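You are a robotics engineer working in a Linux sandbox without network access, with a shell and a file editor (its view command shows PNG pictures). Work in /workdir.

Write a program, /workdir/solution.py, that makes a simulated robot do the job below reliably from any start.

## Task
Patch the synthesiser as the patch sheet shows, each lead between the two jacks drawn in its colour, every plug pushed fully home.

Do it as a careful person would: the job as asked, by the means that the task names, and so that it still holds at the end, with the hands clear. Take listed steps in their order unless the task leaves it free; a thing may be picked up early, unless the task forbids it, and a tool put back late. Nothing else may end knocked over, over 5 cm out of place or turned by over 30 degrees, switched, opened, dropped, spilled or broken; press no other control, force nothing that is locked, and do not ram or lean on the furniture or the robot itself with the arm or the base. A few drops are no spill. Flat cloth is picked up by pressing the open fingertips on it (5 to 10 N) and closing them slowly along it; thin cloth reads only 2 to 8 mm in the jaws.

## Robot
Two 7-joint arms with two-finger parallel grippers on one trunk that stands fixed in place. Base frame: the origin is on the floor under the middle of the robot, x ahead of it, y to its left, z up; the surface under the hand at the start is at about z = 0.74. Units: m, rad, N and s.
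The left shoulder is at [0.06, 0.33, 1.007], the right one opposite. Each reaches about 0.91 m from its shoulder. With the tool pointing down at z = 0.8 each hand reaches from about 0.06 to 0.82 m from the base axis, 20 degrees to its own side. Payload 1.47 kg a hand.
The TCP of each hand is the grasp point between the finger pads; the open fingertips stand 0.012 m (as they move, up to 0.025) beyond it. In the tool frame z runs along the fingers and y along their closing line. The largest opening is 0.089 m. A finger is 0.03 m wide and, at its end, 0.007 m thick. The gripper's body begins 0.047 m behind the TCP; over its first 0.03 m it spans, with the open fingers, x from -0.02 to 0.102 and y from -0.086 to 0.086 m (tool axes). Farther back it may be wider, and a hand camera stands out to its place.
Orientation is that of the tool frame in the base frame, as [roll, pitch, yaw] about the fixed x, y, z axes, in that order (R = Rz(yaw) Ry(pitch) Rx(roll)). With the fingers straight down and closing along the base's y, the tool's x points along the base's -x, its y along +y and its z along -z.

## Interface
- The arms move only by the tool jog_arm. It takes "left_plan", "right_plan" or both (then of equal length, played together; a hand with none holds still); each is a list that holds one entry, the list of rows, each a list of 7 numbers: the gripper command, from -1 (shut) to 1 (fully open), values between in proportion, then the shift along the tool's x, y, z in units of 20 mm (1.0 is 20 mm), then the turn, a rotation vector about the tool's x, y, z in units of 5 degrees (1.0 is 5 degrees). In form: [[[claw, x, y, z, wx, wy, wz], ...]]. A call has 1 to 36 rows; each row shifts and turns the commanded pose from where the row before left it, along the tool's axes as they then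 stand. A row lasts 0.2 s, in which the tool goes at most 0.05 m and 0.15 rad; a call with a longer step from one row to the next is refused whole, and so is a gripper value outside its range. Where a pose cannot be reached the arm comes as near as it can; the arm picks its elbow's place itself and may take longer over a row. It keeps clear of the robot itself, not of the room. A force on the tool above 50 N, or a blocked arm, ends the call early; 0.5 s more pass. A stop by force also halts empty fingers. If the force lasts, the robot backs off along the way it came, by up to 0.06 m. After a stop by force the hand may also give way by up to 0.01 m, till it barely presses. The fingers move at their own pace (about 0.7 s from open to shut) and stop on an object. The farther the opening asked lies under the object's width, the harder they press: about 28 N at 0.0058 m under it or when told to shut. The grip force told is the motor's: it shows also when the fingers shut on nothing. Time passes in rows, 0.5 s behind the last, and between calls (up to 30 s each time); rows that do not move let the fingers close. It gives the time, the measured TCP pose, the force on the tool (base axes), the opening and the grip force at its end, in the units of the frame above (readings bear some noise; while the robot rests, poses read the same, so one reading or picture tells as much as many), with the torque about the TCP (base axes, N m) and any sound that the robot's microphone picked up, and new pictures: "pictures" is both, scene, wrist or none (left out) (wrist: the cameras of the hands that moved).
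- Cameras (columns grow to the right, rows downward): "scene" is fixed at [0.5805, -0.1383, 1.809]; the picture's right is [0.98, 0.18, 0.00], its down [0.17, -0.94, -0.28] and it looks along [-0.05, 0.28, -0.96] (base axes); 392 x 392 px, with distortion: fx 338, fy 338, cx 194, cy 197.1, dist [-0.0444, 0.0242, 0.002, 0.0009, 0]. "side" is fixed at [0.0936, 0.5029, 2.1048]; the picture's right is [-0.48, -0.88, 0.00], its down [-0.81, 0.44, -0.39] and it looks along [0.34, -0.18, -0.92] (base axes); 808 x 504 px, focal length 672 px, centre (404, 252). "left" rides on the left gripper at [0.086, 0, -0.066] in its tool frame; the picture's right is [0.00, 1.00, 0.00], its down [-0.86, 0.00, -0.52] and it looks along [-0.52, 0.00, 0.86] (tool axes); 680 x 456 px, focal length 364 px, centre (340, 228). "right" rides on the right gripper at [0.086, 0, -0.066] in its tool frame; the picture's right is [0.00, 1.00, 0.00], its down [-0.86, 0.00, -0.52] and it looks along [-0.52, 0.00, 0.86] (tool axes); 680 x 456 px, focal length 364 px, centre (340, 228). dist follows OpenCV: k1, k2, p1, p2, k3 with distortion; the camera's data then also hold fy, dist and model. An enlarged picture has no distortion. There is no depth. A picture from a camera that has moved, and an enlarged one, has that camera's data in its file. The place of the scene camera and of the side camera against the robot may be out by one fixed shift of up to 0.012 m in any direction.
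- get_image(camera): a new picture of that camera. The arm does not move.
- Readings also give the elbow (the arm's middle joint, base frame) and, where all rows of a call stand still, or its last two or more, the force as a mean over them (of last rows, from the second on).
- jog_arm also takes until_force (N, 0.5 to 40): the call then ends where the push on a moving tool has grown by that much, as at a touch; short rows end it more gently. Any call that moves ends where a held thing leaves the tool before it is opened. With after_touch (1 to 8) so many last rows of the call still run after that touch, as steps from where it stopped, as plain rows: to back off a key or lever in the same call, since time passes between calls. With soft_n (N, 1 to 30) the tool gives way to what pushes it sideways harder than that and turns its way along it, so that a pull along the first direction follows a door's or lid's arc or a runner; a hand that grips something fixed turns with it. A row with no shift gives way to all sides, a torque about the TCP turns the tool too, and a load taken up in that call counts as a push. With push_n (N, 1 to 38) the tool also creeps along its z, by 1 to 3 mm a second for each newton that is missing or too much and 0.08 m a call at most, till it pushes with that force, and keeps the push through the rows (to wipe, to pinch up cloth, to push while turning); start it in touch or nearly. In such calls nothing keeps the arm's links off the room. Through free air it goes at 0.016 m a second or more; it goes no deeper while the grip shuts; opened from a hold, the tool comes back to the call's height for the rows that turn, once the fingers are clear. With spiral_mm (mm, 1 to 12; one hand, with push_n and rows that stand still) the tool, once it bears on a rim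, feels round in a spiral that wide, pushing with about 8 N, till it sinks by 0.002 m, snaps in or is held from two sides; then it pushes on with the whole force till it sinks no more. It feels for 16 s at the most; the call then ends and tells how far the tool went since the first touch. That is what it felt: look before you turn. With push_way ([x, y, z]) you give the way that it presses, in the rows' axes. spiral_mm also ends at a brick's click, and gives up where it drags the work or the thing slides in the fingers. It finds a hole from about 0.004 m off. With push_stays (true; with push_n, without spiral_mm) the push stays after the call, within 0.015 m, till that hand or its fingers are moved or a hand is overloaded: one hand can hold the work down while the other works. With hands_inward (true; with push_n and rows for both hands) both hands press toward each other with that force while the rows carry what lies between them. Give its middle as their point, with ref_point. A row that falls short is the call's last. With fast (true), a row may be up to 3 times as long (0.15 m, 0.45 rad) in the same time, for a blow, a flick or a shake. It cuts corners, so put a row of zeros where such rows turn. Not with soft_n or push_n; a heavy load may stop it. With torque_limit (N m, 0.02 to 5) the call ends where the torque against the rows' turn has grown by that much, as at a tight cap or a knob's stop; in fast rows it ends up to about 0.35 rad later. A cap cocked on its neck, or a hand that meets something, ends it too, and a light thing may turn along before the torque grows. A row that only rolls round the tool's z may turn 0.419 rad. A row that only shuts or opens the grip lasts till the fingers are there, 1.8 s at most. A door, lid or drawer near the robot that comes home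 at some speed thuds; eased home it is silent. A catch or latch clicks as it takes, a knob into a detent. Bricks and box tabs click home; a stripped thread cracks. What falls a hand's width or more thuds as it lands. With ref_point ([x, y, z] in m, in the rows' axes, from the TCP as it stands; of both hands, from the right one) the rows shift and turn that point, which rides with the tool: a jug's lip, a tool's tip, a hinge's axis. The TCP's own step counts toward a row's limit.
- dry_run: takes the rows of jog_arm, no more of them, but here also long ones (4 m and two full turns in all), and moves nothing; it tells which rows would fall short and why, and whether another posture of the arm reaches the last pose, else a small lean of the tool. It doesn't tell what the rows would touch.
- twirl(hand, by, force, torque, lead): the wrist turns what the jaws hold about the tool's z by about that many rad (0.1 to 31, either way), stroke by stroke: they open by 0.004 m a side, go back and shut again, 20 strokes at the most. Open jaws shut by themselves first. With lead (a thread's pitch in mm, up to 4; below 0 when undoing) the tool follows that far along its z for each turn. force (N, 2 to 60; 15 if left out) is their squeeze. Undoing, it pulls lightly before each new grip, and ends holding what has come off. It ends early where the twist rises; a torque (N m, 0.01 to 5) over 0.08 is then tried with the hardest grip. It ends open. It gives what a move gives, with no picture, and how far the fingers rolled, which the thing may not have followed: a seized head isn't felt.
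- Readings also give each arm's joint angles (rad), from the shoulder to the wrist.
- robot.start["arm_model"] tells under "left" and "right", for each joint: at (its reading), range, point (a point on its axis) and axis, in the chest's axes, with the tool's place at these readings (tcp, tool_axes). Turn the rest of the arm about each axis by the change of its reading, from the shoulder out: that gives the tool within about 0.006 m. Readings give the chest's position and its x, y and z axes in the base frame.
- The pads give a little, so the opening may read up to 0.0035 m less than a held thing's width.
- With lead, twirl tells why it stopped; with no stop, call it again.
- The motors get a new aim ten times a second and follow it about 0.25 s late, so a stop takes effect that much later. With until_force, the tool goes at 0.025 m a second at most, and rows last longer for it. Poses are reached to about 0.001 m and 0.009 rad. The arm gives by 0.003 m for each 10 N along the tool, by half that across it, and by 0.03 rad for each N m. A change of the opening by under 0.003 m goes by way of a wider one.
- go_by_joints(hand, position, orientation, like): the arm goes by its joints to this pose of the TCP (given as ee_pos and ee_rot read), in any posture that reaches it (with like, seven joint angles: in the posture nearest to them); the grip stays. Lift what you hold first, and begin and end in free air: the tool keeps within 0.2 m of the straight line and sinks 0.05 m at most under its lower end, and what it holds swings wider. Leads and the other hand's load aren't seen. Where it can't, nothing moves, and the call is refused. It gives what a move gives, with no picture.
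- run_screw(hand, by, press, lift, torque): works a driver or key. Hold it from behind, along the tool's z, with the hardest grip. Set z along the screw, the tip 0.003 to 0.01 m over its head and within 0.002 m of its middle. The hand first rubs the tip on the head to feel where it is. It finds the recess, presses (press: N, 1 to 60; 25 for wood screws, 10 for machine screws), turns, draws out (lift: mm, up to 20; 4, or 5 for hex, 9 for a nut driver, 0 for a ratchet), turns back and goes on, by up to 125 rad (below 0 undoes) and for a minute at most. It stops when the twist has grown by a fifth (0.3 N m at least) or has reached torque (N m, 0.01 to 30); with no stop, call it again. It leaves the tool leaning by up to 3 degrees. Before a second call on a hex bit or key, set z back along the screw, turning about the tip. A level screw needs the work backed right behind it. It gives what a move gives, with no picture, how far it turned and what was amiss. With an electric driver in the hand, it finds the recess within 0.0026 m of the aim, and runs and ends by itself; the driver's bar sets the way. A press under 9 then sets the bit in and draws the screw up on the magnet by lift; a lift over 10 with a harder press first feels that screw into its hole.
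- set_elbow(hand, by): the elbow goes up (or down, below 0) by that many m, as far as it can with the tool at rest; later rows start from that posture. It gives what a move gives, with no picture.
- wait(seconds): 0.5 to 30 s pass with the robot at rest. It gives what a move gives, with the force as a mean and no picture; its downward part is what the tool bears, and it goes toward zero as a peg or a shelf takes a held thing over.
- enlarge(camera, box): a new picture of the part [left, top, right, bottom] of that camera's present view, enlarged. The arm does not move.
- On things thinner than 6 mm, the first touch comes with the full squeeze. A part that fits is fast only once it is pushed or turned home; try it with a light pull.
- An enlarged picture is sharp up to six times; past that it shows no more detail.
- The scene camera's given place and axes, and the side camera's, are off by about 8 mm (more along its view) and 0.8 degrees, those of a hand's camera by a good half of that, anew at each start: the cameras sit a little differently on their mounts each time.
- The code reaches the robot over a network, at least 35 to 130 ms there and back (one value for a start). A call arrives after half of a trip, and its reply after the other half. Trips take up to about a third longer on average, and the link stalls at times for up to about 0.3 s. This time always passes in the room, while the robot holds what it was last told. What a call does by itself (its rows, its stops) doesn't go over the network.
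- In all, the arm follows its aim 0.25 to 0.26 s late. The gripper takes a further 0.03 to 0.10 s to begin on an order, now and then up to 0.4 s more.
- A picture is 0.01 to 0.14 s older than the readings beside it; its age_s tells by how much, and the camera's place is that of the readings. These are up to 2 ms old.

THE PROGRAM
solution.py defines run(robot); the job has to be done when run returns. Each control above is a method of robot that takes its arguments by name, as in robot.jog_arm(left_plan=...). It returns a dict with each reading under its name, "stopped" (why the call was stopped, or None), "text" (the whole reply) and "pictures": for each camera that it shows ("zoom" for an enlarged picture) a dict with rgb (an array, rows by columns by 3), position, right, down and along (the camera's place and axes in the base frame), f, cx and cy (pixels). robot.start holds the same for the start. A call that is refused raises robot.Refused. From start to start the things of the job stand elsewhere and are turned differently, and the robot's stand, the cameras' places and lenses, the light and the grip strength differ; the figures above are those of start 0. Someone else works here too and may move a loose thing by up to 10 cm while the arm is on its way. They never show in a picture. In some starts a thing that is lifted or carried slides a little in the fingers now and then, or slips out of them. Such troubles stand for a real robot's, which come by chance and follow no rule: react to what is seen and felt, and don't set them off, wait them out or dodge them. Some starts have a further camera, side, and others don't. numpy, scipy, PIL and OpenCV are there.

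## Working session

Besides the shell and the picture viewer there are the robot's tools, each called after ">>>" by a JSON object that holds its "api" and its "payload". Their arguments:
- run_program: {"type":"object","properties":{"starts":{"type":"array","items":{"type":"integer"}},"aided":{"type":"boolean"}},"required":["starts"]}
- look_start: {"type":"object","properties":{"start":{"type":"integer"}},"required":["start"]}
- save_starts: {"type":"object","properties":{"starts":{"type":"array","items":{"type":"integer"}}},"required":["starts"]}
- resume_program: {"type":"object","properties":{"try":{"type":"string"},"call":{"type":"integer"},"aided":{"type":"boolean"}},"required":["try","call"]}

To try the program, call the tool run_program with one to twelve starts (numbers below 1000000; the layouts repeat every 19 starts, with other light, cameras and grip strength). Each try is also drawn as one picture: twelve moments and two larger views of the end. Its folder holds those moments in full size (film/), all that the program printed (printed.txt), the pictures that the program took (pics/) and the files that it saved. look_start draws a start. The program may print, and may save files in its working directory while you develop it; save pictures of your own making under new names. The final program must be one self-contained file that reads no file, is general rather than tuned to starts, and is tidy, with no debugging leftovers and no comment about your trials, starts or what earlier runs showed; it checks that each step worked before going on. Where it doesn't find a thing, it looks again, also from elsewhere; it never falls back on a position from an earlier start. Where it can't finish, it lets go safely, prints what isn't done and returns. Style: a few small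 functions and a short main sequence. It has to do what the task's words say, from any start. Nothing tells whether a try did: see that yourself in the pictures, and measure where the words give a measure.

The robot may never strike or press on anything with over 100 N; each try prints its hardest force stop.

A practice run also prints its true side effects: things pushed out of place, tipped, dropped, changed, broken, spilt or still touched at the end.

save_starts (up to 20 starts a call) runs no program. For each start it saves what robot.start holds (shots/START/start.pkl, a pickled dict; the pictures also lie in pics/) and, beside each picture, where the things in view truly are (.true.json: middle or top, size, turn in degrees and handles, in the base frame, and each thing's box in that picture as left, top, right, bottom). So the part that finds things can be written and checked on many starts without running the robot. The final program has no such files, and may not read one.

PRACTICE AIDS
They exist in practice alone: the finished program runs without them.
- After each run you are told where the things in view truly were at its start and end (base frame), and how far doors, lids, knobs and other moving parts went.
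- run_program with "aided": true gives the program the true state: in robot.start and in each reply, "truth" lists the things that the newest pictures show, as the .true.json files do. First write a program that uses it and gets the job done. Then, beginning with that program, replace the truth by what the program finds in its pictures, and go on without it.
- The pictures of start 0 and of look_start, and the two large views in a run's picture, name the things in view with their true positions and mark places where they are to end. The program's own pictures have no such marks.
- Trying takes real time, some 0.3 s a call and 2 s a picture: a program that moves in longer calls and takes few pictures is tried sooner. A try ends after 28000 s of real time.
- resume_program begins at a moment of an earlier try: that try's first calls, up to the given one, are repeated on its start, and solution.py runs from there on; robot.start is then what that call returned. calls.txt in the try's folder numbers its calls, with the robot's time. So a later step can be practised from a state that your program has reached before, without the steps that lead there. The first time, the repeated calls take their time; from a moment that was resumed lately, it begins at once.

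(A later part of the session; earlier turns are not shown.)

```bash
cd /workdir && wc -l src/*.py && cat src/d_job.py
```

```text
  103 src/a_geo.py
  273 src/b_vis.py
  175 src/c_arm.py
  497 src/d_job.py
   79 src/y_scen.py
   85 src/z_dbg.py
 1212 total


# The job

def over_lying_plug(hand, plug):
    """The pose that pinches a lying plug (the right hand its shaft, the left its barrel), short of the wrist's stops."""
    bearing = azimuth_of(SHOULDER[hand] - plug.face)
    along, dead_angle = (0.021, 12) if hand == "right" else (-0.02, 10)
    azimuth = bearing + np.clip((azimuth_of(plug.way) - bearing) % 360, dead_angle, 360 - dead_angle)
    return within_reach(hand, Pose(plug.face + plug.way * along + UP * 0.0195, down(azimuth)))


def lying_plug(view, colour, apart_from=None):
    """The best plug of a colour in view: on a tray or, if that fits clearly better, on top of something."""
    sight = view.axes @ (0, -0.15, 1)
    middles = [view.place - sight * (view.place[2] - height) / sight[2] for height in (TRAY + 0.01, TRAY + 0.04)]
    plugs = [find_plug([view], colour, Pose(middle, np.eye(3)), (0.22, 0.22, 0.015, 180, 10), apart_from) for middle in middles]
    return max(plugs, key=lambda plug: plug.fit - 1.5 * plug.face[2])


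def offered_plug(right):
    """Where a plug lies in the right hand in this pose, and the side on which the left's camera goes to take it."""
    return Plug(right.moved(x=-0.021, z=0.012).place, right.axes[:, 0]), right.axes[:, 1] * np.sign(right.axes[2, 1])


def lead_order(sheet):
    """Left to right, so that the hands work on the open side of the leads already in."""
    return sorted(sheet, key=lambda colour: np.mean([index // 3 - 0.6 * (index % 3) for index in sheet[colour]]))


class Patcher:
    def __init__(self, robot):
        self.arms = Arms(robot)
        self.origin = self.panel = self.pattern = self.grasp = None
        self.sheet, self.tray_views, self.seated = {}, {}, set()
        self.patience, self.other_end = 20, False

    def spot(self, ahead, left, height):
        """A point given from where the panel's middle was first found, at a height over the floor."""
        return flat(self.origin) + (ahead, left, height)

    def jack(self, index):
        return grid_points(self.panel)[index]

    def open_jacks(self, colour):
        return [index for index in self.sheet[colour] if index not in self.seated]

    def rest_pose(self, hand):
        if hand == "left":
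            return Pose(self.spot(-0.03, 0.19, 1.08), down(-10))
        return Pose(self.spot(-0.02, -0.42, 1.02), down(120))

    def lookouts(self, hand):
        """Poses from which a hand sees its tray, and then the rest of its side of the desk."""
        sights = {"left": ((0.03, 0.25, -90, 0.27), (-0.03, 0.0, -150, 0.38), (0.05, 0.1, 0, 0.38)),
                  "right": ((0.07, -0.35, 165, 0.27), (0.0, -0.22, 90, 0.33), (0.12, -0.35, -30, 0.33))}
        return [within_reach(hand, looking_at(self.spot(ahead, left, TRAY), down(azimuth), distance))
                for ahead, left, azimuth, distance in sights[hand]]

    def meeting_place(self, height):
        place = self.spot(0.09, -0.27, height)
        return np.array([min(place[0], 0.68), place[1], height])

    def offering_pose(self):
        return across_plug(Plug(self.meeting_place(1.16), heading(0, 20)), heading(90), 0.021, 0.014)

    def hanging_poses(self):
        """Where the left hand lets a lead dangle, and where its loose plug then hangs."""
        left = behind_plug(Plug(self.meeting_place(1.23), heading(0, 10)), UP)
        return left, Pose(left.place + (-0.04, 0, -DANGLE), frame(heading(90), -UP))

    def withdraw(self, hand):
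        """Take an empty hand up out of the leads and out of the other's way."""
        arms = self.arms
        level = arms.pose(hand).axes[2, 2] > -0.4
        if level or np.linalg.norm(arms.pose("left").place - arms.pose("right").place) < 0.13:
            arms.move(**{hand: within_reach(hand, arms.pose(hand).moved(z=-0.08))}, step=0.02, rest=0)
        if arms.pose(hand).place[2] < 0.97:
            arms.feel(hand, within_reach(hand, arms.pose(hand).moved(z=-0.025)), 5, 0.01)
            arms.lift(hand, arms.pose(hand).at_height(1.03))
        arms.swing(hand, self.rest_pose(hand))

    def find_panel(self):
        arms = self.arms
        for hand in SHOULDER:
            arms.grip(hand, 0.03)
        arms.swing("right", Pose(np.array([0.5, -0.3, 1.04]), down(160)))
        for x, y in ((0.5, 0.16), (0.56, 0.04), (0.52, 0.28)):
            arms.swing("left", Pose(np.array([x, y, 1.08]), down(-160 if y > 0.2 else 180)))
            guess = Pose(np.array([x + 0.07, y, PANEL]), np.eye(3))
            fit, self.panel, _ = find_grid(arms.look("left"), guess, 0.14, 20, nut_marks)
            if fit > 0.39:
                self.origin = self.panel.place
                return
        raise Mishap("the synthesiser was not found")

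    def survey(self):
        """Calibrate both cameras on the jacks, look into the trays and read the sheet."""
        arms, views = self.arms, []
        self.find_panel()
        for hand, left, sights in (("left", -0.015, ((-143, 0), (-90, 33), (37, 0))), ("right", -0.05, ((-90, -30), (90, 25), (180, 0)))):
            for azimuth, tilt in sights:
                arms.move(**{hand: looking_at(self.spot(0, left, PANEL), down(azimuth, tilt), 0.25)}, spin=0.35, rest=2)
                views.append((hand, arms.look(hand)))
            if hand == "left":
                arms.swing("left", self.lookouts("left")[0])
        self.panel, arms.mounting = calibrate(views, self.panel)
        self.pattern = np.mean([print_marks(view, self.panel) for _, view in views], axis=0)
        arms.cast = {hand: arms.cast[hand] * colour_cast(view, self.panel) for hand, view in views}
        for ahead, left, tilt in ((0.02, -0.01, -45), (0.0, -0.06, -40), (0.03, 0.03, -50)):
            arms.move(right=Pose(self.spot(ahead, left, 0.97), down(175, tilt)), rest=2)
            sheet = read_sheet(arms.look("right"), self.panel)
            if sheet:
                break
        else:
            raise Mishap("the patch sheet could not be read")
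        arms.move(right=self.lookouts("right")[0], rest=2)
        self.sheet = {colour: sheet[colour] for colour in lead_order(sheet)}
        self.tray_views = {hand: arms.look(hand) for hand in SHOULDER}
        arms.move(**{hand: within_reach(hand, arms.pose(hand).at_height(1.01)) for hand in SHOULDER}, rest=0)

    def relocate(self, view, index, least, most):
        """Follow the synthesiser if this view shows a jack to have shifted by an amount within these bounds."""
        panel, likeness = match_panel(view, self.panel, self.pattern)
        if likeness > 0.3 and least < np.linalg.norm(grid_points(panel)[index] - self.jack(index)) < most:
            self.panel = panel

    def look_from(self, hand, pose):
        """A picture from this pose, with the other hand out of the way."""
        arms = self.arms
        self.withdraw("left" if hand == "right" else "right")
        if arms.pose(hand).place[2] < 0.97:
            self.withdraw(hand)
        arms.swing(hand, within_reach(hand, pose.at_height(max(pose.place[2], 1.04))))
        arms.move(**{hand: within_reach(hand, pose)}, rest=2)
        return arms.look(hand)

    def search(self, colour):
        """Look for a lying lead, first where it was last seen; return the hand that saw it, its view and the better plug."""
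        hands = sorted(SHOULDER, key=lambda hand: -lying_plug(self.tray_views[hand], colour).fit)
        for poses in zip(*map(self.lookouts, hands)):
            for hand, pose in zip(hands, poses):
                view = self.look_from(hand, pose)
                first = lying_plug(view, colour)
                if first.fit > 0.48:
                    second = lying_plug(view, colour, first)
                    handy = (np.cross(second.face - first.face, first.way)[2] > 0) == (hand == "right")
                    return hand, view, first if second.fit < 0.48 or handy != self.other_end else second
        raise Mishap("it was not found")

    def pick_up(self, hand, plug):
        """Pinch a lying plug; failing that, spread whatever lies under the fingertips."""
        arms, goal = self.arms, over_lying_plug(hand, plug)
        if arms.feel(hand, goal.raised(0.012), 10, 0.02):
            raise Mishap("something stood in the way of the hand")
        arms.feel(hand, goal.raised(-0.008), 3, 0.003)
        arms.move(**{hand: arms.pose(hand).raised(0.0015)}, rest=0)
        if not arms.pinch(hand, PINCHED[hand]):
            arms.move(**{hand: arms.pose(hand).raised(-0.004)}, rest=0)
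            arms.grip(hand, arms.opening[hand] + 0.026)
            raise Mishap("its plug was not gripped")

    def fetch(self, colour):
        """Pick a lead up by one plug, or by the other after a miss, and carry it towards the place where the hands meet."""
        arms = self.arms
        hand, view, plug = self.search(colour)
        self.other_end = not self.other_end
        arms.opening[hand] = PINCHED[hand] + 0.017
        arms.move(**{hand: within_reach(hand, over_lying_plug(hand, plug).raised(0.06))}, rest=2)
        plug = find_plug([view, arms.look(hand)], colour, Pose(plug.face, frame(UP, plug.way)), (0.018, 0.015, 0.025, 15, 15))
        if plug.fit < 0.42:
            raise Mishap("it was no longer where it had been seen")
        self.pick_up(hand, plug)
        pose, self.grasp, self.other_end = arms.pose(hand), None, False
        if abs(plug.face[1] - self.panel.place[1]) < 0.2:
            arms.lift(hand, pose.at_height(1.2))
        elif hand == "right":
            arms.move(right=[within_reach(hand, pose.raised(0.12)), within_reach(hand, pose.raised(0.33))])
        else:
            off_wall = self.spot(pose.place[0] - self.origin[0], 0.22, pose.place[2] + 0.33)
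            arms.move(left=[within_reach(hand, Pose(pose.raised(0.12).place, down(-90))),
                            Pose(off_wall, frame(heading(0, 45), heading(-90))),
                            Pose(self.spot(0.04, 0.16, 1.3), frame(heading(-25, 35), heading(-90, -45))),
                            Pose(self.spot(0.04, -0.2, 1.32), down(-70, 90))])

    def pinch_shaft(self, goal):
        """Close the right hand on a shaft, trying again nearer its tip if the barrel was caught."""
        for nearer in (0, 0.009, 0.018):
            self.arms.move(right=goal.moved(x=nearer), step=0.02, rest=0)
            if self.arms.pinch("right", SHAFT_WIDTH):
                return
            if self.arms.pinched < SHAFT_WIDTH:
                break
        raise Mishap("the right hand missed a plug's shaft")

    def pass_to_right(self, colour):
        """Hand the plug that the left hand has picked up to the right hand, tip up."""
        arms = self.arms
        meeting = Plug(self.meeting_place(1.24) - (0.04, 0, 0), UP)
        arms.opening["right"] = 0.04
        arms.move(left=across_plug(meeting, heading(-90), -0.02, 0.0195), right=across_plug(meeting, heading(90), 0.021, 0.08), rest=2)
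        held = arms.pose("left").moved(x=0.02, z=0.0195)
        plug = find_plug([arms.look("left"), arms.look("right")], colour, held, (0.014, 0.001, 0.012, 0, 35))
        if plug.fit < 0.25:
            plug = Plug(held.place, held.axes[:, 0])
        self.pinch_shaft(across_plug(plug, -held.axes[:, 2], 0.021, 0.014))
        arms.grip("left", 0.04)
        arms.move(left=[arms.pose("left").moved(z=-0.1), Pose(self.spot(-0.03, -0.05, 1.12), down(-70, 10))])

    def present(self):
        """Hold the right hand's plug out in free air, where the left hand can take it."""
        arms = self.arms
        if arms.pose("right").place[2] < 1.05:
            self.withdraw("left")
            arms.lift("right", arms.pose("right").at_height(1.2))
        arms.move(right=self.offering_pose(), spin=0.2)

    def take(self, colour):
        """With the left hand, take the barrel of the plug that the right hand holds."""
        arms = self.arms
        guess, camera_side = offered_plug(arms.pose("right"))
        arms.opening["left"] = 0.04
        watch = behind_plug(guess, camera_side).moved(x=0.05, z=-0.04)
        above = watch.moved(x=0.015, z=-0.02)
        if arms.pose("left").place[2] < 0.97:
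            self.withdraw("left")
        arms.swing("left", within_reach("left", above.at_height(max(above.place[2], 1.08))))
        arms.move(left=watch, rest=2)
        plug = find_plug([arms.look("left")], colour, Pose(guess.face, arms.pose("right").axes), (0.014, 0.0005, 0.022, 0, 40), bare=False)
        if plug.fit < 0.4:
            raise Mishap("its plug was not seen in the right hand")
        goal = behind_plug(plug, camera_side)
        arms.move(left=[goal.moved(x=0.03, z=-0.003), goal], step=0.015, spin=0.14)
        if not arms.pinch("left", BARREL_WIDTH):
            arms.move(left=[goal.moved(x=0.03, z=-0.003), watch], rest=0)
            raise Mishap("the left hand missed a barrel")
        left, right = arms.pose("left"), arms.pose("right")
        way = unit(np.cross(left.axes[:, 1], right.axes[:, 1]))
        way *= np.sign(way @ plug.way)
        normals = np.array([left.axes[:, 1], right.axes[:, 1], way])
        face = np.linalg.solve(normals, np.sum(normals * [left.place, right.place, plug.face], axis=1))
        self.grasp = Plug((face - left.place) @ left.axes, way @ left.axes)
        arms.grip("right", 0.035)
        arms.move(right=within_reach("right", arms.pose("right").moved(z=-0.055)), rest=0)

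    def give_back(self, right):
        """Let the right hand pinch the left's plug again in this pose, which squares one that has turned in the fingers."""
        arms = self.arms
        goal = behind_plug(*offered_plug(right))
        arms.opening["right"] = 0.05
        arms.move(left=goal, right=within_reach("right", right.moved(z=-0.055)), step=0.03, spin=0.18)
        self.pinch_shaft(right)
        arms.grip("left", 0.04)
        arms.move(left=[goal.moved(x=0.03, z=-0.003), goal.moved(x=0.065, z=-0.06)], step=0.02, rest=0)

    def catch(self, colour):
        """With the right hand, catch the shaft of the plug that dangles from the left."""
        arms = self.arms
        hang, guess = self.hanging_poses()
        if np.linalg.norm(arms.pose("left").place - hang.place) > 0.12:
            self.withdraw("right")
            arms.lift("left", arms.pose("left").at_height(1.22))
        arms.opening["right"] = 0.07
        arms.move(left=hang, right=guess.moved(x=0.021, z=-0.09), rest=4)
        plug = find_plug([arms.look("right")], colour, guess, (0.012, 0.059, 0.04, 30, 25))
        if plug.fit < 0.33:
            raise Mishap("its loose plug was not seen")
        arms.move(right=across_plug(Plug(plug.face, -UP), heading(90), 0.022, 0.05), rest=2)
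        plug = find_plug([arms.look("right")], colour, Pose(plug.face, guess.axes).at_height(guess.place[2]), (0.01, 0.04, 0.03, 30, 25))
        if plug.fit < 0.33:
            raise Mishap("its loose plug was lost from sight")
        self.pinch_shaft(across_plug(plug, heading(90), 0.024, 0.01))

    def camera_side(self, index):
        """The azimuth of the left hand's camera over a jack, chosen so that the finished loop leans back, away from the open jacks."""
        second = any(index == pair[1] for pair in self.sheet.values())
        return azimuth_of(self.panel.axes[:, 0]) + (-132 if second else 120)

    def over_jack(self, index, height):
        """The left hand's pose that holds its plug upright with the tip this high over a jack."""
        axes = down(self.camera_side(index)) @ turn(turn_between(self.grasp.way, UP))
        return within_reach("left", Pose(self.jack(index) + UP * (height + SHAFT) - axes @ self.grasp.face, axes))

    def leave_plug(self):
        """Let go of a seated plug and slant up away from its lead, above which the hand may turn."""
        self.arms.grip("left", 0.022)
        self.arms.lift("left", self.arms.pose("left").moved(x=0.05).at_height(1.05))

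    def sweep(self, index, radius):
        """Draw the plug back and circle its tip round the jack, to brush off a lead that lies in the way."""
        middle = self.over_jack(index, 0.003)
        circle = [Pose(middle.place + heading(np.sign(radius) * azimuth) * radius, middle.axes) for azimuth in range(0, 451, 45)]
        self.arms.move(left=middle, step=0.006, rest=1)
        self.arms.move(left=circle + [middle], step=0.01, rest=1)

    def insert(self, index):
        """From above a jack, push the left hand's plug home and leave it; tell whether it went in."""
        arms, both = self.arms, self.arms.holds("right")
        self.relocate(arms.look("left"), index, 0.004, 0.2)
        arms.move(left=[self.over_jack(index, 0.08), self.over_jack(index, 0.015)], step=0.025, rest=2)
        if not arms.holds("left") or arms.holds("right") != both:
            raise Mishap("a plug slipped out on the way to its jack")
        self.relocate(arms.look("left"), index, 0.0015, 0.01)
        arms.move(left=self.over_jack(index, 0.003), step=0.006, rest=0)
        for radius in (0.009, -0.017, None):
            snapped = arms.push("left")
            proud = arms.pose("left").place[2] - self.over_jack(index, -SHAFT).place[2]
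            if snapped or proud < -0.007:
                self.seated.add(index)
                self.leave_plug() if snapped else self.press_home(index)
                return True
            if not radius or (radius < 0 and proud > 0.02):
                break
            self.sweep(index, radius)
        arms.move(left=self.over_jack(index, 0.01), step=0.006, rest=0)
        arms.lift("left", self.over_jack(index, 0.13))
        return False

    def straddle(self, index, height):
        """Bring the left's open fingertips down to this height over a jack, one on each side of its plug."""
        def above(height):
            return within_reach("left", Pose(self.jack(index) + UP * (height + FINGER), down(self.camera_side(index))))

        arms = self.arms
        arms.grip("left", 0.024)
        if np.linalg.norm(arms.pose("left").place - above(height).place) > 0.05:
            self.relocate(self.look_from("left", above(0.22)), index, 0.004, 0.2)
            arms.move(left=above(0.075), step=0.025, rest=2)
            self.relocate(arms.look("left"), index, 0.0015, 0.01)
            arms.move(left=above(0.07), rest=0)
        if arms.feel("left", above(height), 12, 0.01):
            self.leave_plug()
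            raise Mishap("the fingers could not get down beside a plug")

    def press_home(self, index):
        """Take hold of a plug again and push on it, which also tells whether it is there at all."""
        arms = self.arms
        self.straddle(index, 0.019)
        arms.grip("left", 0)
        if arms.width("left") > 0.009:
            arms.feel("left", arms.pose("left").raised(-0.016), 18, 0.002)
        else:
            self.seated.discard(index)
        self.leave_plug()

    def unplug(self, index):
        """Draw a plug out again with the left hand."""
        arms = self.arms
        self.straddle(index, 0.012)
        if not arms.pinch("left", BARREL_WIDTH):
            if arms.pinched < SHAFT_WIDTH:
                self.seated.discard(index)
            self.leave_plug()
            raise Mishap("a seated plug could not be gripped again")
        pose = arms.pose("left")
        self.grasp = Plug((self.jack(index) - pose.place) @ pose.axes, -UP @ pose.axes)
        self.seated.discard(index)
        arms.move(left=pose.raised(0.036), step=0.005, rest=0)
        arms.lift("left", self.over_jack(index, 0.11))

    def waiting_pose(self, index):
        """Where the right hand offers a lead's second plug, turned so that both arms reach it well."""
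        def offer(azimuth):
            plug = Plug(self.jack(index) + (-0.085, -0.14, 0.13), heading(azimuth + 90, 55))
            right = across_plug(plug, heading(azimuth), 0.021, 0.01)
            left = behind_plug(plug, UP).moved(x=0.07, z=-0.07)
            return min(spare_reach("right", right.moved(z=-0.05)), spare_reach("left", left), 0.04), right

        return max(map(offer, (135, 130, 125, 120, 115)), key=lambda pair: pair[0])[1]

    def dangle(self):
        """Carry a lead that both hands hold back to where they meet, and let it hang from the left."""
        arms, (hang, loose) = self.arms, self.hanging_poses()
        arms.move(left=arms.pose("left").at_height(max(arms.pose("left").place[2], 1.02)), step=0.02, rest=0)
        arms.move(left=hang, right=loose.moved(x=0.024, z=-0.01), step=0.035, spin=0.18)
        arms.grip("right", 0.05)
        arms.move(right=loose.moved(x=0.021, z=-0.09), rest=0)

    def plug_first(self, index):
        """Put the left hand's plug in while the right holds the other; after a miss, take hold of it anew."""
        self.arms.move(left=self.over_jack(index, 0.17), right=self.waiting_pose(index), step=0.035, spin=0.18, rest=2)
        if not self.insert(index):
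            self.dangle()
            self.give_back(self.offering_pose())
            raise Mishap("a plug would not go into its jack")

    def plug_second(self, index, first):
        self.arms.move(left=self.over_jack(index, 0.11), right=self.rest_pose("right"), step=0.04, rest=2)
        if not self.insert(index):
            self.give_back(self.waiting_pose(first))
            raise Mishap("a plug would not go into its jack")

    def advance(self, colour):
        """Take the next step with a lead, whichever the hands' holds call for."""
        left, right = self.arms.holds("left"), self.arms.holds("right")
        index, tied = self.open_jacks(colour)[0], self.seated.intersection(self.sheet[colour])
        if tied and left:
            self.plug_second(index, *tied)
        elif tied and right:
            self.take(colour)
        elif tied:
            self.unplug(*tied)
        elif left and not self.grasp:
            self.pass_to_right(colour)
        elif left and right:
            self.plug_first(index)
        elif left:
            self.catch(colour)
        elif right:
            self.present()
            self.take(colour)
        else:
            self.fetch(colour)

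    def lay_down(self, hand):
        """Trail a dangling lead down onto a hand's tray, the hand turned so that the lead hangs free of it."""
        arms = self.arms
        left, axes = (-0.35, down(120)) if hand == "right" else (0.23, down(0, 45) if self.grasp else down(-90))
        high, low = (within_reach(hand, Pose(self.spot(ahead, left, height), axes)) for ahead, height in ((0.03, 1.16), (0.11, TRAY + 0.06)))
        arms.lift(hand, arms.pose(hand).at_height(max(arms.pose(hand).place[2], 1.2)))
        arms.move(**{hand: [high, low.raised(0.03)]}, step=0.03, rest=0)
        arms.feel(hand, low, 4, 0.01)

    def let_go(self, colour):
        """Set down whatever is held, and take both hands clear."""
        arms = self.arms
        if arms.holds("left") and arms.holds("right") and not attempt(self.dangle):
            arms.grip("right", 0.05)
        for hand in sorted(SHOULDER, key=arms.holds):
            if arms.holds(hand) and not self.seated.intersection(self.sheet[colour]):
                attempt(self.lay_down, hand)
            arms.grip(hand, 0.03)
            attempt(self.withdraw, hand)

    def patch_lead(self, colour):
        """Work at one lead till both its plugs are home, starting afresh where the same mishap repeats."""
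        mishaps = []
        for _ in range(40):
            if not self.open_jacks(colour) or len(mishaps) > 6 or self.patience <= 0:
                break
            try:
                if len(mishaps) > 1 and mishaps[-1] == mishaps[-2]:
                    mishaps.append("")
                    self.let_go(colour)
                self.advance(colour)
            except Mishap as mishap:
                mishaps.append(str(mishap))
                self.patience -= 1
        if self.open_jacks(colour):
            print(f"The {colour} lead is put aside: {'; '.join(sorted(set(filter(None, mishaps))))}.")
            self.let_go(colour)

    def inspect(self):
        """See from several sides that each plug sits on its jack; after a tug, press on any that did not show."""
        doubts = {index: colour for colour, pair in self.sheet.items() for index in pair if index in self.seated}
        for hand, left, azimuth, tilt in (("left", 0.03, -143, 0), ("left", 0, 37, 0), ("left", 0.03, 100, 0), ("left", -0.03, -30, 0),
                                          ("right", -0.03, -90, -20), ("right", -0.02, 180, -20), ("right", -0.05, 140, -5)):
            if doubts:
                view = self.look_from(hand, looking_at(self.panel.place + (0, left, 0), down(azimuth, tilt), 0.33))
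                self.relocate(view, 0, 0.004, 0.2)
                jacks = grid_points(match_panel(view, self.panel, self.pattern)[0])
                doubts = {index: colour for index, colour in doubts.items() if not sits_home(view, jacks[index], colour)}
        if self.arms.tugged:
            for index in doubts:
                self.press_home(index)
        elif doubts:
            print(f"Pushed home but not made out in the last look: a plug of {', '.join(sorted(set(doubts.values())))}.")
        self.arms.tugged = False

    def undone(self):
        return [colour for colour in self.sheet if self.open_jacks(colour)]


def attempt(step, *args):
    """Run a step; tell whether it went through."""
    try:
        step(*args)
        return True
    except Mishap as mishap:
        print(f"Trouble: {mishap}.")
        return False


def run(robot):
    patcher = Patcher(robot)
    if not any(attempt(patcher.survey) for _ in range(3)):
        print("Nothing is patched.")
        return
    for _ in range(3):
        for colour in patcher.undone():
            if patcher.patience > 0:
                attempt(patcher.patch_lead, colour)
        if attempt(patcher.inspect) and (not patcher.undone() or patcher.patience <= 0):
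            break
    for hand in SHOULDER:
        attempt(patcher.withdraw, hand)
    print(f"Not patched: {', '.join(patcher.undone())}." if patcher.undone() else "All leads are patched.")
```

```bash
cd /workdir && cat src/a_geo.py src/c_arm.py; cat mk.sh; cat t20.py
```

```text
"""Patch the synthesiser as its patch sheet shows.

The plugs lie flat and must go in upright, so each one changes hands: the right
hand holds it across its metal shaft while the left takes the barrel from behind.
A plug is given by its face (the middle of the barrel's front) and its way (the
direction of its tip). Angles given by name are in degrees.
"""
from collections import namedtuple
from functools import lru_cache

import cv2
import numpy as np
from scipy.optimize import least_squares, minimize
from scipy.spatial import cKDTree
from scipy.spatial.transform import Rotation

UP = np.array([0.0, 0.0, 1.0])
SHOULDER = {"left": np.array([0.06, 0.33, 1.007]), "right": np.array([0.06, -0.33, 1.007])}
CAMERA, FINGER = np.array([0.086, 0.0, -0.066]), 0.0245
TRAY, PANEL = 0.748, 0.791
SHAFT, SHAFT_WIDTH, BARREL, BARREL_WIDTH = 0.030, 0.0063, 0.028, 0.013
DANGLE = 0.28
PINCHED = {"right": SHAFT_WIDTH, "left": BARREL_WIDTH}
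GRID = np.array([[(row - 1) * 0.038, (2.5 - column) * 0.05, 0] for column in range(6) for row in range(3)])
TONES = {"white": (1, 1, 0.95), "pink": (1, 0.59, 0.78), "red": (0.85, 0.17, 0.14), "orange": (0.95, 0.48, 0.1),
         "yellow": (0.97, 0.82, 0.13), "green": (0.21, 0.66, 0.3), "blue": (0.19, 0.42, 0.85), "purple": (0.53, 0.31, 0.75)}

Plug = namedtuple("Plug", "face way fit", defaults=[1.0])


class Mishap(Exception):
    """A step did not go as meant."""


# Geometry

class Pose(namedtuple("Pose", "place axes")):
    def moved(self, x=0.0, y=0.0, z=0.0):
        """The pose shifted along its own axes."""
        return Pose(self.place + self.axes @ (x, y, z), self.axes)

    def raised(self, height):
        return Pose(self.place + UP * height, self.axes)

    def at_height(self, height):
        return self.raised(height - self.place[2])


def unit(v):
    return v / np.maximum(np.linalg.norm(v, axis=-1, keepdims=True), 1e-9)


def flat(point):
    return np.array([point[0], point[1], 0.0])


def turn(vector):
    return Rotation.from_rotvec(vector).as_matrix()


def turn_between(a, b):
    """The rotation vector of the shortest turn from direction a to direction b."""
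    axis = np.cross(a, b)
    return unit(axis) * np.arctan2(np.linalg.norm(axis), a @ b)


def heading(azimuth, dip=0.0):
    a, d = np.radians([azimuth, dip])
    return np.array([np.cos(a) * np.cos(d), np.sin(a) * np.cos(d), -np.sin(d)])


def azimuth_of(v):
    return np.degrees(np.arctan2(v[1], v[0]))


def frame(z, x):
    """Axes with this z, and with x as near to the given one as can be."""
    z = unit(z)
    x = unit(x - z * (x @ z))
    return np.column_stack([x, np.cross(z, x), z])


def down(azimuth, tilt=0.0):
    """Fingers down, the camera on the side of azimuth; tilt swings the fingers to that side."""
    return frame(heading(azimuth, 90 - tilt), heading(azimuth, -tilt))


def across_plug(plug, fingers, along, depth):
    """The pose that pinches a plug crosswise, the camera on the side of its tip."""
    axes = frame(fingers - plug.way * (fingers @ plug.way), plug.way)
    return Pose(plug.face, axes).moved(x=along, z=-depth)


def behind_plug(plug, camera_side):
    """The pose that holds a barrel from behind, 10 mm of it showing."""
    return Pose(plug.face, frame(plug.way, camera_side)).moved(z=-FINGER - 0.01)


def looking_at(target, axes, distance, angle=22):
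    """The pose whose camera sees target clear of the fingers."""
    sight = np.array([-np.sin(np.radians(angle)), 0, np.cos(np.radians(angle))])
    return Pose(target - axes @ (CAMERA + distance * sight), axes)


# Moving

def wrist_of(hand, pose):
    return pose.moved(z=-0.247).place - SHOULDER[hand]


def spare_reach(hand, pose):
    wrist = wrist_of(hand, pose)
    along = wrist @ pose.axes[:, 2]
    return 0.634 - np.hypot(along, np.sqrt(wrist @ wrist - along ** 2) - 0.076)


def within_reach(hand, pose):
    """The pose, leant about its grasp point as far as the arm needs to reach it."""
    for _ in range(30):
        if spare_reach(hand, pose) > 0:
            break
        pose = Pose(pose.place, turn(unit(np.cross(pose.axes[:, 2], wrist_of(hand, pose))) * 0.03) @ pose.axes)
    return pose


def posture(hand, pose):
    """Roughly the joint angles in this pose with the elbow up; the last joint's stops lie near plus and minus pi."""
    bearing, side = azimuth_of(wrist_of(hand, pose)), 1 if hand == "right" else -1
    forearm = frame(heading(bearing, 20), -UP)
    fingers, bend = pose.axes[:, 2] @ forearm, np.cross(pose.axes[:, 2], forearm[:, 2]) @ pose.axes
    return np.array([side * np.radians(bearing), 0.3, 0, 1.5, side * np.arctan2(fingers[1], fingers[0]),
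                     np.arccos(fingers[2]), side * np.arctan2(bend[0], bend[1])])


class Leg:
    """A straight move between two poses that rolls the way round which the wrist allows."""

    def __init__(self, hand, start, end, roll):
        self.start, self.shift = start, end.place - start.place
        self.swing = turn_between(start.axes[:, 2], end.axes[:, 2])
        self.twist = Rotation.from_matrix((turn(self.swing) @ start.axes).T @ end.axes).as_rotvec()[2]
        rolls = np.unwrap([roll] + [posture(hand, self.at(part))[6] for part in np.linspace(0, 1, 12)])
        excess = 2 * np.pi * np.round(rolls[-1] / (2 * np.pi))
        self.twist -= excess if hand == "right" else -excess
        self.end_roll = rolls[-1] - excess

    def at(self, part):
        return Pose(self.start.place + self.shift * part, turn(self.swing * part) @ self.start.axes @ turn(UP * self.twist * part))

    def row_count(self, step, spin):
        return int(max(np.linalg.norm(self.shift) / step, np.hypot(np.linalg.norm(self.swing), self.twist) / spin)) + 1


class Arms:
    """The robot's two hands, with their cameras."""

    def __init__(self, robot):
        self.robot, self.reading = robot, robot.start
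        self.snapped, self.tugged, self.pinched = False, False, 0
        self.opening = {hand: 0.03 for hand in SHOULDER}
        self.mounting = {hand: np.zeros(6) for hand in SHOULDER}
        self.cast = {hand: np.ones(3) for hand in SHOULDER}

    def pose(self, hand):
        return Pose(np.array(self.reading[hand + "_ee_pos"]), Rotation.from_euler("xyz", self.reading[hand + "_ee_rot"]).as_matrix())

    def width(self, hand):
        return self.reading[hand + "_grip_width"]

    def holds(self, hand):
        return self.opening[hand] == 0 and self.width(hand) > 0.002

    def note(self, reading):
        self.reading = reading
        self.snapped |= "snap" in str(reading.get("heard"))
        self.tugged |= "pop" in str(reading.get("heard"))

    def look(self, hand):
        return View(self.robot.get_image(camera=hand)["pictures"][hand], self.mounting[hand], self.cast[hand])

    def rows(self, goals, step, spin, rest):
        """The rows that take each hand through its goals, in step with the other."""
        paths = {hand: [self.pose(hand)] for hand in goals}
        rolls = {hand: self.reading[hand + "_joint angles"][6] for hand in goals}
        for ends in zip(*goals.values()):
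            legs = {hand: Leg(hand, paths[hand][-1], end, rolls[hand]) for hand, end in zip(goals, ends)}
            count = max(leg.row_count(step, spin) for leg in legs.values())
            for hand, leg in legs.items():
                paths[hand] += [leg.at((k + 1) / count) for k in range(count)]
                rolls[hand] = leg.end_roll
        return {hand: [[min(self.opening[hand] / 0.0445 - 1, 1), *((b.place - a.place) @ a.axes / 0.02).tolist(),
                        *(Rotation.from_matrix(a.axes.T @ b.axes).as_rotvec(degrees=True) / 5).tolist()]
                       for a, b in zip(path, path[1:] + path[-1:] * rest)] for hand, path in paths.items()}

    def play(self, rows, **options):
        """Run the rows; return why they were stopped, or None."""
        for first in range(0, len(next(iter(rows.values()))), 36):
            try:
                self.note(self.robot.jog_arm(**{hand + "_plan": [rows[hand][first:first + 36]] for hand in rows}, **options))
            except self.robot.Refused as refusal:
                raise Mishap("a move was refused") from refusal
            if self.reading["stopped"]:
                break
        return self.reading["stopped"]

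    def move(self, step=0.045, spin=0.25, rest=1, **goals):
        """Take the hands named to a pose, or through a list of poses."""
        goals = {hand: goal if isinstance(goal, list) else [goal] for hand, goal in goals.items()}
        for _ in range(2):
            stopped = self.play(self.rows(goals, step, spin, rest), fast=spin > 0.145)
            if stopped:
                self.tugged = True
                raise Mishap("a move was stopped")
            goals = {hand: goal[-1:] for hand, goal in goals.items()}
            if all(np.linalg.norm(self.pose(hand).place - goal.place) < 0.02 for hand, (goal,) in goals.items()):
                return
        raise Mishap("a hand fell short of its goal")

    def swing(self, hand, goal):
        """Cross free air by the joints, which also brings a strayed elbow back up, clear of the wall."""
        if np.linalg.norm(self.pose(hand).place - goal.place) < 0.005 and abs(self.reading[hand + "_joint angles"][2]) < 0.4:
            return
        try:
            self.note(self.robot.go_by_joints(hand=hand, position=goal.place.tolist(), like=posture(hand, goal).tolist(),
                                              orientation=Rotation.from_matrix(goal.axes).as_euler("xyz").tolist()))
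        except self.robot.Refused:
            self.move(**{hand: goal})
        if self.reading["stopped"]:
            raise Mishap("a move was stopped")

    def feel(self, hand, goal, force, step):
        """Move gently till the push has grown by force; tell whether it did."""
        return bool(self.play(self.rows({hand: [goal]}, step, 0.1, 0), until_force=force))

    def give_way(self, hand):
        """Tip a hand about its knuckles the way a caught lead pulls it; if it pulls straight down, slacken it and spread the fingers."""
        pose, force = self.pose(hand), self.reading[hand + "_force"]
        lever = pose.axes[:, 2] * 0.07
        twist = flat(self.reading[hand + "_moment"] + np.cross(lever, force))
        if np.linalg.norm(twist) > 0.08:
            tip = turn(unit(twist) * 0.35)
            axes = tip @ pose.axes if (tip @ pose.axes)[2, 2] < -0.7 else pose.axes
            self.feel(hand, within_reach(hand, Pose(pose.place - lever + tip @ lever + UP * 0.01, axes)), 8, 0.01)
        elif force[2] < -4:
            self.feel(hand, pose.raised(-0.025), 12, 0.01)
            if not self.holds(hand):
                self.grip(hand, 0.06)

    def lift(self, hand, goal):
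        """Draw a hand gently up out of the leads, giving way to any that catches it."""
        if not self.feel(hand, within_reach(hand, goal), 5, 0.02):
            return
        for force in (5, 5, 5, 6, 7, 9):
            self.tugged |= force > 5
            self.give_way(hand)
            if not self.feel(hand, within_reach(hand, self.pose(hand).at_height(goal.place[2])), force, 0.02):
                self.move(**{hand: within_reach(hand, goal)}, spin=0.14, rest=0)
                return
        raise Mishap("a hand was caught in a lead")

    def grip(self, hand, opening):
        self.opening[hand] = opening
        self.play({hand: [[min(opening / 0.0445 - 1, 1), 0, 0, 0, 0, 0, 0]]})

    def pinch(self, hand, thickness):
        """Shut a hand and tell whether it holds something that thick; if not, open it again."""
        opening = self.opening[hand]
        self.grip(hand, 0)
        self.pinched = self.width(hand)
        if abs(self.pinched - thickness) > 0.002:
            self.grip(hand, opening)
        return self.holds(hand)

    def push(self, hand):
        """Feel for the hole under the held plug and push it in; tell whether it snapped home."""
        self.snapped = False
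        self.play({hand: [[-1, 0, 0, 0, 0, 0, 0]] * 3}, push_n=26, spiral_mm=7)
        return self.snapped
#!/bin/bash
# mk.sh [LIMIT|final]
cd /workdir; cat src/a_geo.py src/b_vis.py src/c_arm.py src/d_job.py > P.py
if [ "$1" = final ]; then cp P.py solution.py; else (cat P.py; sed "s/^_LIMIT=99/_LIMIT=${1:-99}/; s/^_ONLY=None/_ONLY='$2'/" src/z_dbg.py) > solution.py; fi
python3 -c "import solution" && wc -l solution.py
from u import *
from kin import Kin
import P,glob
from scipy.spatial.transform import Rotation as Rot
np.set_printoptions(precision=2,suppress=True,linewidth=170)
K=Kin(pickle.load(open('shots/0/start.pkl','rb')),'left')
def pose(r): return P.Pose(np.array(r['left_ee_pos']),Rot.from_euler('xyz',r['left_ee_rot']).as_matrix())
def follow(q,start,goals,n=25):
    q=np.array(q,float); E=[]; roll=q[6]
    for g in goals:
        leg=P.Leg('left',start,g,roll); roll=leg.end_roll
        for k in range(n):
            t=leg.at((k+1)/n)
            for _ in range(2):
                a,B,pts,axs=K.fk(q,True)
                J=np.vstack([np.cross(axs,a-pts).T,axs.T]); e=np.r_[t.place-a,Rot.from_matrix(t.axes@B.T).as_rotvec()]
                q=np.clip(q+J.T@np.linalg.solve(J@J.T+1e-5*np.eye(6),e),K.rng[:,0],K.rng[:,1])
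            E.append(K.fk(q,True)[2][3])
        start=g
    return q,np.array(E)
def carry(p,S,kind):
    sp=lambda a,l,h:np.array([S[0]+a,S[1]+l,h])
    w1=P.within_reach('left',p.raised(.12)); a=p.raised(.33).place; ax=P.frame(P.heading(0,45),P.heading(-90))
    if kind=='new': a=np.array([a[0],S[1]+.22,a[2]])
    if kind=='steep': ax=P.down(-90)
    w2=P.Pose(a,ax)
    if kind=='steep': w2=P.within_reach('left',w2)
    return [w1,w2,P.Pose(sp(.04,.16,1.3),P.frame(P.heading(-25,35),P.heading(-90,-45))),P.Pose(sp(.04,-.2,1.32),P.down(-70,90))]
desk=lambda s:{0:.05,7:.05,8:.05,12:-.05,15:-.05,16:-.05}.get(s%19,0)
if __name__=='__main__':
  for run in ('025_start3017','025_start3014','024_start18','024_start16','025_start3002'):
    L=log(run); S=[r for r in L if r['name']=='calibrate'][-1]['out'][0][0]; dk=desk(int(run.split('start')[1])); prev=None
    for i,r in enumerate(L):
        if 'left_ee_pos' not in r: continue
        if r['who'].endswith('fetch.move') and 'left_plan' in r['opts'] and r['left_ee_pos'][2]>1.2 and prev['left_ee_pos'][2]<.8:
            last=L[i+1] if L[i+1]['who']==r['who'] else r
            o=[]
            for kind in('old','new','steep'):
                q,E=follow(prev['left_joint angles'],pose(prev),carry(pose(prev),S,kind)); k=E[:,1].argmax(); o.append(f"{kind} {E[k,1]-dk:.3f}@{k}")
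                if kind=='old': err=q-last['left_joint angles']
            print(run[4:],i,round(prev['left_ee_pos'][0],2),o,'qerr',err[:3])
        prev=r
```

```bash
cd /workdir && cat ed.py && diff src_v6/d_job.py src/d_job.py; cat src/y_scen.py; cat mksc.py; ls | head -100; ls -d */ | head -50
```

```text
A,V,J,G,D='src/c_arm.py','src/b_vis.py','src/d_job.py','src/a_geo.py','src/z_dbg.py'
def sub(path,old,new):
    s=open(path).read(); assert s.count(old)==1,(path,old[:60],s.count(old)); open(path,'w').write(s.replace(old,new))
def between(path,a,b,new):
    s=open(path).read(); i=s.index(a); j=s.index(b,i+1) if b else len(s); open(path,'w').write(s[:i]+new+s[j:])
36c36
<         self.patience = 20
---
>         self.patience, self.other_end = 20, False
70c70
<         return left, Pose(left.place + (-0.04, 0, -0.28), frame(heading(90), -UP))
---
>         return left, Pose(left.place + (-0.04, 0, -DANGLE), frame(heading(90), -UP))
75c75,76
<         if np.linalg.norm(arms.pose("left").place - arms.pose("right").place) < 0.13:
---
>         level = arms.pose(hand).axes[2, 2] > -0.4
>         if level or np.linalg.norm(arms.pose("left").place - arms.pose("right").place) < 0.13:
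146,147c147,148
<                     on_right = np.cross(second.face - first.face, first.way)[2] > 0
<                     return hand, view, first if second.fit < 0.48 or on_right == (hand == "right") else second
---
>                     handy = (np.cross(second.face - first.face, first.way)[2] > 0) == (hand == "right")
>                     return hand, view, first if second.fit < 0.48 or handy != self.other_end else second
163c164
<         """Pick a lead up by one plug and carry it towards the place where the hands meet."""
---
>         """Pick a lead up by one plug, or by the other after a miss, and carry it towards the place where the hands meet."""
165a167
>         self.other_end = not self.other_end
172c174
<         pose, self.grasp = arms.pose(hand), None
---
>         pose, self.grasp, self.other_end = arms.pose(hand), None, False
178,179c180,182
<             arms.move(left=[within_reach(hand, pose.raised(0.12)),
<                             Pose(pose.raised(0.33).place, frame(heading(0, 45), heading(-90))),
---
>             off_wall = self.spot(pose.place[0] - self.origin[0], 0.22, pose.place[2] + 0.33)
>             arms.move(left=[within_reach(hand, Pose(pose.raised(0.12).place, down(-90))),
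>                             Pose(off_wall, frame(heading(0, 45), heading(-90))),
262,263c265,266
<         plug = find_plug([arms.look("right")], colour, guess, (0.04, 0.059, 0.04, 30, 25))
<         if plug.fit < 0.4:
---
>         plug = find_plug([arms.look("right")], colour, guess, (0.012, 0.059, 0.04, 30, 25))
>         if plug.fit < 0.33:
266,267c269,270
<         plug = find_plug([arms.look("right")], colour, Pose(plug.face, guess.axes), (0.02, 0.04, 0.03, 30, 25))
<         if plug.fit < 0.4:
---
>         plug = find_plug([arms.look("right")], colour, Pose(plug.face, guess.axes).at_height(guess.place[2]), (0.01, 0.04, 0.03, 30, 25))
>         if plug.fit < 0.33:
413,417c416,422
<         """Trail a dangling lead down onto a hand's tray."""
<         left = -0.35 if hand == "right" else 0.24
<         high, low = (Pose(self.spot(0.1 + ahead, left, height), down(-90 if hand == "left" else 120)) for ahead, height in ((-0.04, 1.16), (0.05, TRAY + 0.06)))
<         self.arms.lift(hand, self.arms.pose(hand).at_height(max(self.arms.pose(hand).place[2], 1.2)))
<         self.arms.move(**{hand: [within_reach(hand, high), within_reach(hand, low)]}, step=0.03)
---
>         """Trail a dangling lead down onto a hand's tray, the hand turned so that the lead hangs free of it."""
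>         arms = self.arms
>         left, axes = (-0.35, down(120)) if hand == "right" else (0.23, down(0, 45) if self.grasp else down(-90))
>         high, low = (within_reach(hand, Pose(self.spot(ahead, left, height), axes)) for ahead, height in ((0.03, 1.16), (0.11, TRAY + 0.06)))
>         arms.lift(hand, arms.pose(hand).at_height(max(arms.pose(hand).place[2], 1.2)))
>         arms.move(**{hand: [high, low.raised(0.03)]}, step=0.03, rest=0)
>         arms.feel(hand, low, 4, 0.01)
422,423c427,428
<         if arms.holds("left") and arms.holds("right"):
<             self.dangle()
---
>         if arms.holds("left") and arms.holds("right") and not attempt(self.dangle):
>             arms.grip("right", 0.05)
426c431
<                 self.lay_down(hand)
---
>                 attempt(self.lay_down, hand)
428c433
<             self.withdraw(hand)
---
>             attempt(self.withdraw, hand)
449c454
<         """See from several sides that each plug sits on its jack, and press on any that did not show."""
---
>         """See from several sides that each plug sits on its jack; after a tug, press on any that did not show."""
458,459c463,467
<         for index in doubts:
<             self.press_home(index)
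---
>         if self.arms.tugged:
>             for index in doubts:
>                 self.press_home(index)
>         elif doubts:
>             print(f"Pushed home but not made out in the last look: a plug of {', '.join(sorted(set(doubts.values())))}.")
485,486c493,494
<         if patcher.arms.tugged and patcher.patience > 0:
<             attempt(patcher.inspect)
---
>         if attempt(patcher.inspect) and (not patcher.undone() or patcher.patience <= 0):
>             break

# ---- fault injection ----
_N={}
def _once(key,n=1):
    _N[key]=_N.get(key,0)+1; return _N[key]==n
def _note(t): _LOG.append(dict(name='MISHAP',who='INJECT',out=(t,),pics={}))
def _drop(a,hand):
    a.grip(hand,0.03); a.grip(hand,0)
def _wrap(name,before=None,after=None):
    f=getattr(Patcher,name)
    def _w(s,*a):
        if before: before(s,*a)
        o=f(s,*a)
        if after: after(s,*a)
        return o
    setattr(Patcher,name,_w)
def _scenario(name):
    global _ONLY
    _ONLY='white,red'
    if name=='miss':
        def _b(s,i):
            if _once(('i',i)): _note('offset'); s.grasp=Plug(s.grasp.face+(0.012,0,0),s.grasp.way)
        _wrap('insert',_b); _ONLY='white'
    if name=='squeeze':
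        def _b(s,c):
            if not _once('sq'): return
            h,v,p=s.search(c); q=lying_plug(v,c,p); a=s.arms; g=over_lying_plug(h,Plug((p.face+q.face)/2,p.way)).moved(x=-0.035)
            a.opening[h]=0.062; a.move(**{h:g.raised(0.03)}); a.feel(h,g.raised(-0.012),3,0.003); a.move(**{h:a.pose(h).raised(0.005)}); a.grip(h,0.0255); a.grip(h,0.05); _note('squeezed')
        _wrap('fetch',_b)
        def _b2(s):
            if not _once('pp'): return
            a=s.arms; s.press_home(5); _note('pressed home one')
            s.straddle(4,0.012); a.pinch('left',BARREL_WIDTH); a.move(left=a.pose('left').raised(0.012),step=0.004); s.leave_plug(); _note('pulled 12mm')
        _wrap('inspect',_b2)
    if name=='dropR':
        _wrap('present',after=lambda s:_once('d') and (_note('drop R'),_drop(s.arms,'right'))); _ONLY='white,green'
    if name=='dropA':
        _wrap('insert',before=lambda s,i:_once('d') and (_note('drop A'),_drop(s.arms,'left')))
        _wrap('insert',before=lambda s,i:i==4 and _once('e') and (_note('drop B from R'),_drop(s.arms,'right'),s.arms.opening.update(right=0.03)))
    if name=='dropB':
        _wrap('insert',before=lambda s,i:i==8 and _once('d') and (_note('drop B'),_drop(s.arms,'left')))
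    if name=='dropL':
        _wrap('pass_to_right',before=lambda s,c:_once('d') and (_note('drop L at meeting'),_drop(s.arms,'left'))); _ONLY='purple,yellow'
        def _b(s,i):
            if i==3 and _once('e'): _note('drop both'); _drop(s.arms,'right'); _drop(s.arms,'left')
        _wrap('insert',_b)
    if name=='pop':
        def _b(s):
            if _once('p'): s.unplug(5); s.seated.add(5); s.arms.move(left=s.arms.pose('left').moved(x=0.04)); s.leave_plug(); _note('popped 5')
        _wrap('inspect',_b)
    if name=='catchmiss':
        def _b(s,g):
            if g.place[2]>1.05: return
            _N['t']=_N.get('t',0)+1
            if _N['t'] in (1,2): s.arms.move(right=g.moved(z=0.02),step=0.02,rest=0); raise Mishap('fake miss')
        _wrap('pinch_shaft',_b); _ONLY='purple,yellow'
    if name.startswith('lay'):
        _ONLY=name[4:]
        def _b(s,g):
            if g.place[2]>1.05: return
            _N['t']=_N.get('t',0)+1
            if _N['t'] in (1,2): s.arms.move(right=g,step=0.02,rest=0); raise Mishap('fake miss')
        _wrap('pinch_shaft',_b)
    if name=='letgo':
        def _b(s,c):
            _N['t']=_N.get('t',0)+1
            if _N['t'] in (1,2): raise Mishap('fake take')
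        _wrap('take',_b)
        def _b2(s,c):
            if c=='yellow':
                _N['c']=_N.get('c',0)+1
                if _N['c'] in (1,2): raise Mishap('fake catch')
        _wrap('catch',_b2); _ONLY='white,yellow'
_run2=run
def run(robot):
    name=_SCEN.get(tuple(np.round(robot.start['left_ee_pos']+robot.start['right_ee_pos'],3).tolist()))
    print('scenario',name)
    if name: _scenario(name)
    _run2(robot)
# mksc.py start:scenario ...
import sys,subprocess,pickle,numpy as np
subprocess.run(['./mk.sh','9'],stdout=subprocess.DEVNULL); S={}
for a in sys.argv[1:]:
    s,n=a.split(':'); st=pickle.load(open(f'shots/{s}/start.pkl','rb')); S[tuple(np.round(list(st['left_ee_pos'])+list(st['right_ee_pos']),3).tolist())]=n
assert len(S)==len(sys.argv)-1
open('solution.py','a').write(f'\n_SCEN={S!r}\n'+open('src/y_scen.py').read()); import solution; print(S)
P.py
all.py
cal5.pkl
col.py
colchk.py
cols.pkl
e1.py
e2.py
e3.py
e4.py
ed.py
el.py
hov.py
ins.py
insp.py
kin.py
lean.py
lg.py
lib0.py
lib1.py
mk.sh
mkres.py
mksc.py
mkvar.py
mont.py
mvd.py
ov.py
pics
plot.py
redo.py
reg.pkl
reg.py
runs
sh.py
shots
show.py
sm.py
snag.py
sol_011.py
sol_017.py
solution.py
src
src_v1
src_v2
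src_v3
src_v4
src_v5
src_v6
start0
t1.py
t10.py
t11.py
t12.py
t13.py
t14.py
t15.py
t16.py
t17.py
t18.py
t19.py
t2.py
t20.py
t21.py
t3.py
t4.py
t5.py
t6.py
t7.py
t8.py
t9.py
th.pkl
th.py
tones.py
tp.py
tp2.py
u.py
v
vis0.py
x
pics/
runs/
shots/
src/
src_v1/
src_v2/
src_v3/
src_v4/
src_v5/
src_v6/
start0/
v/
x/
```

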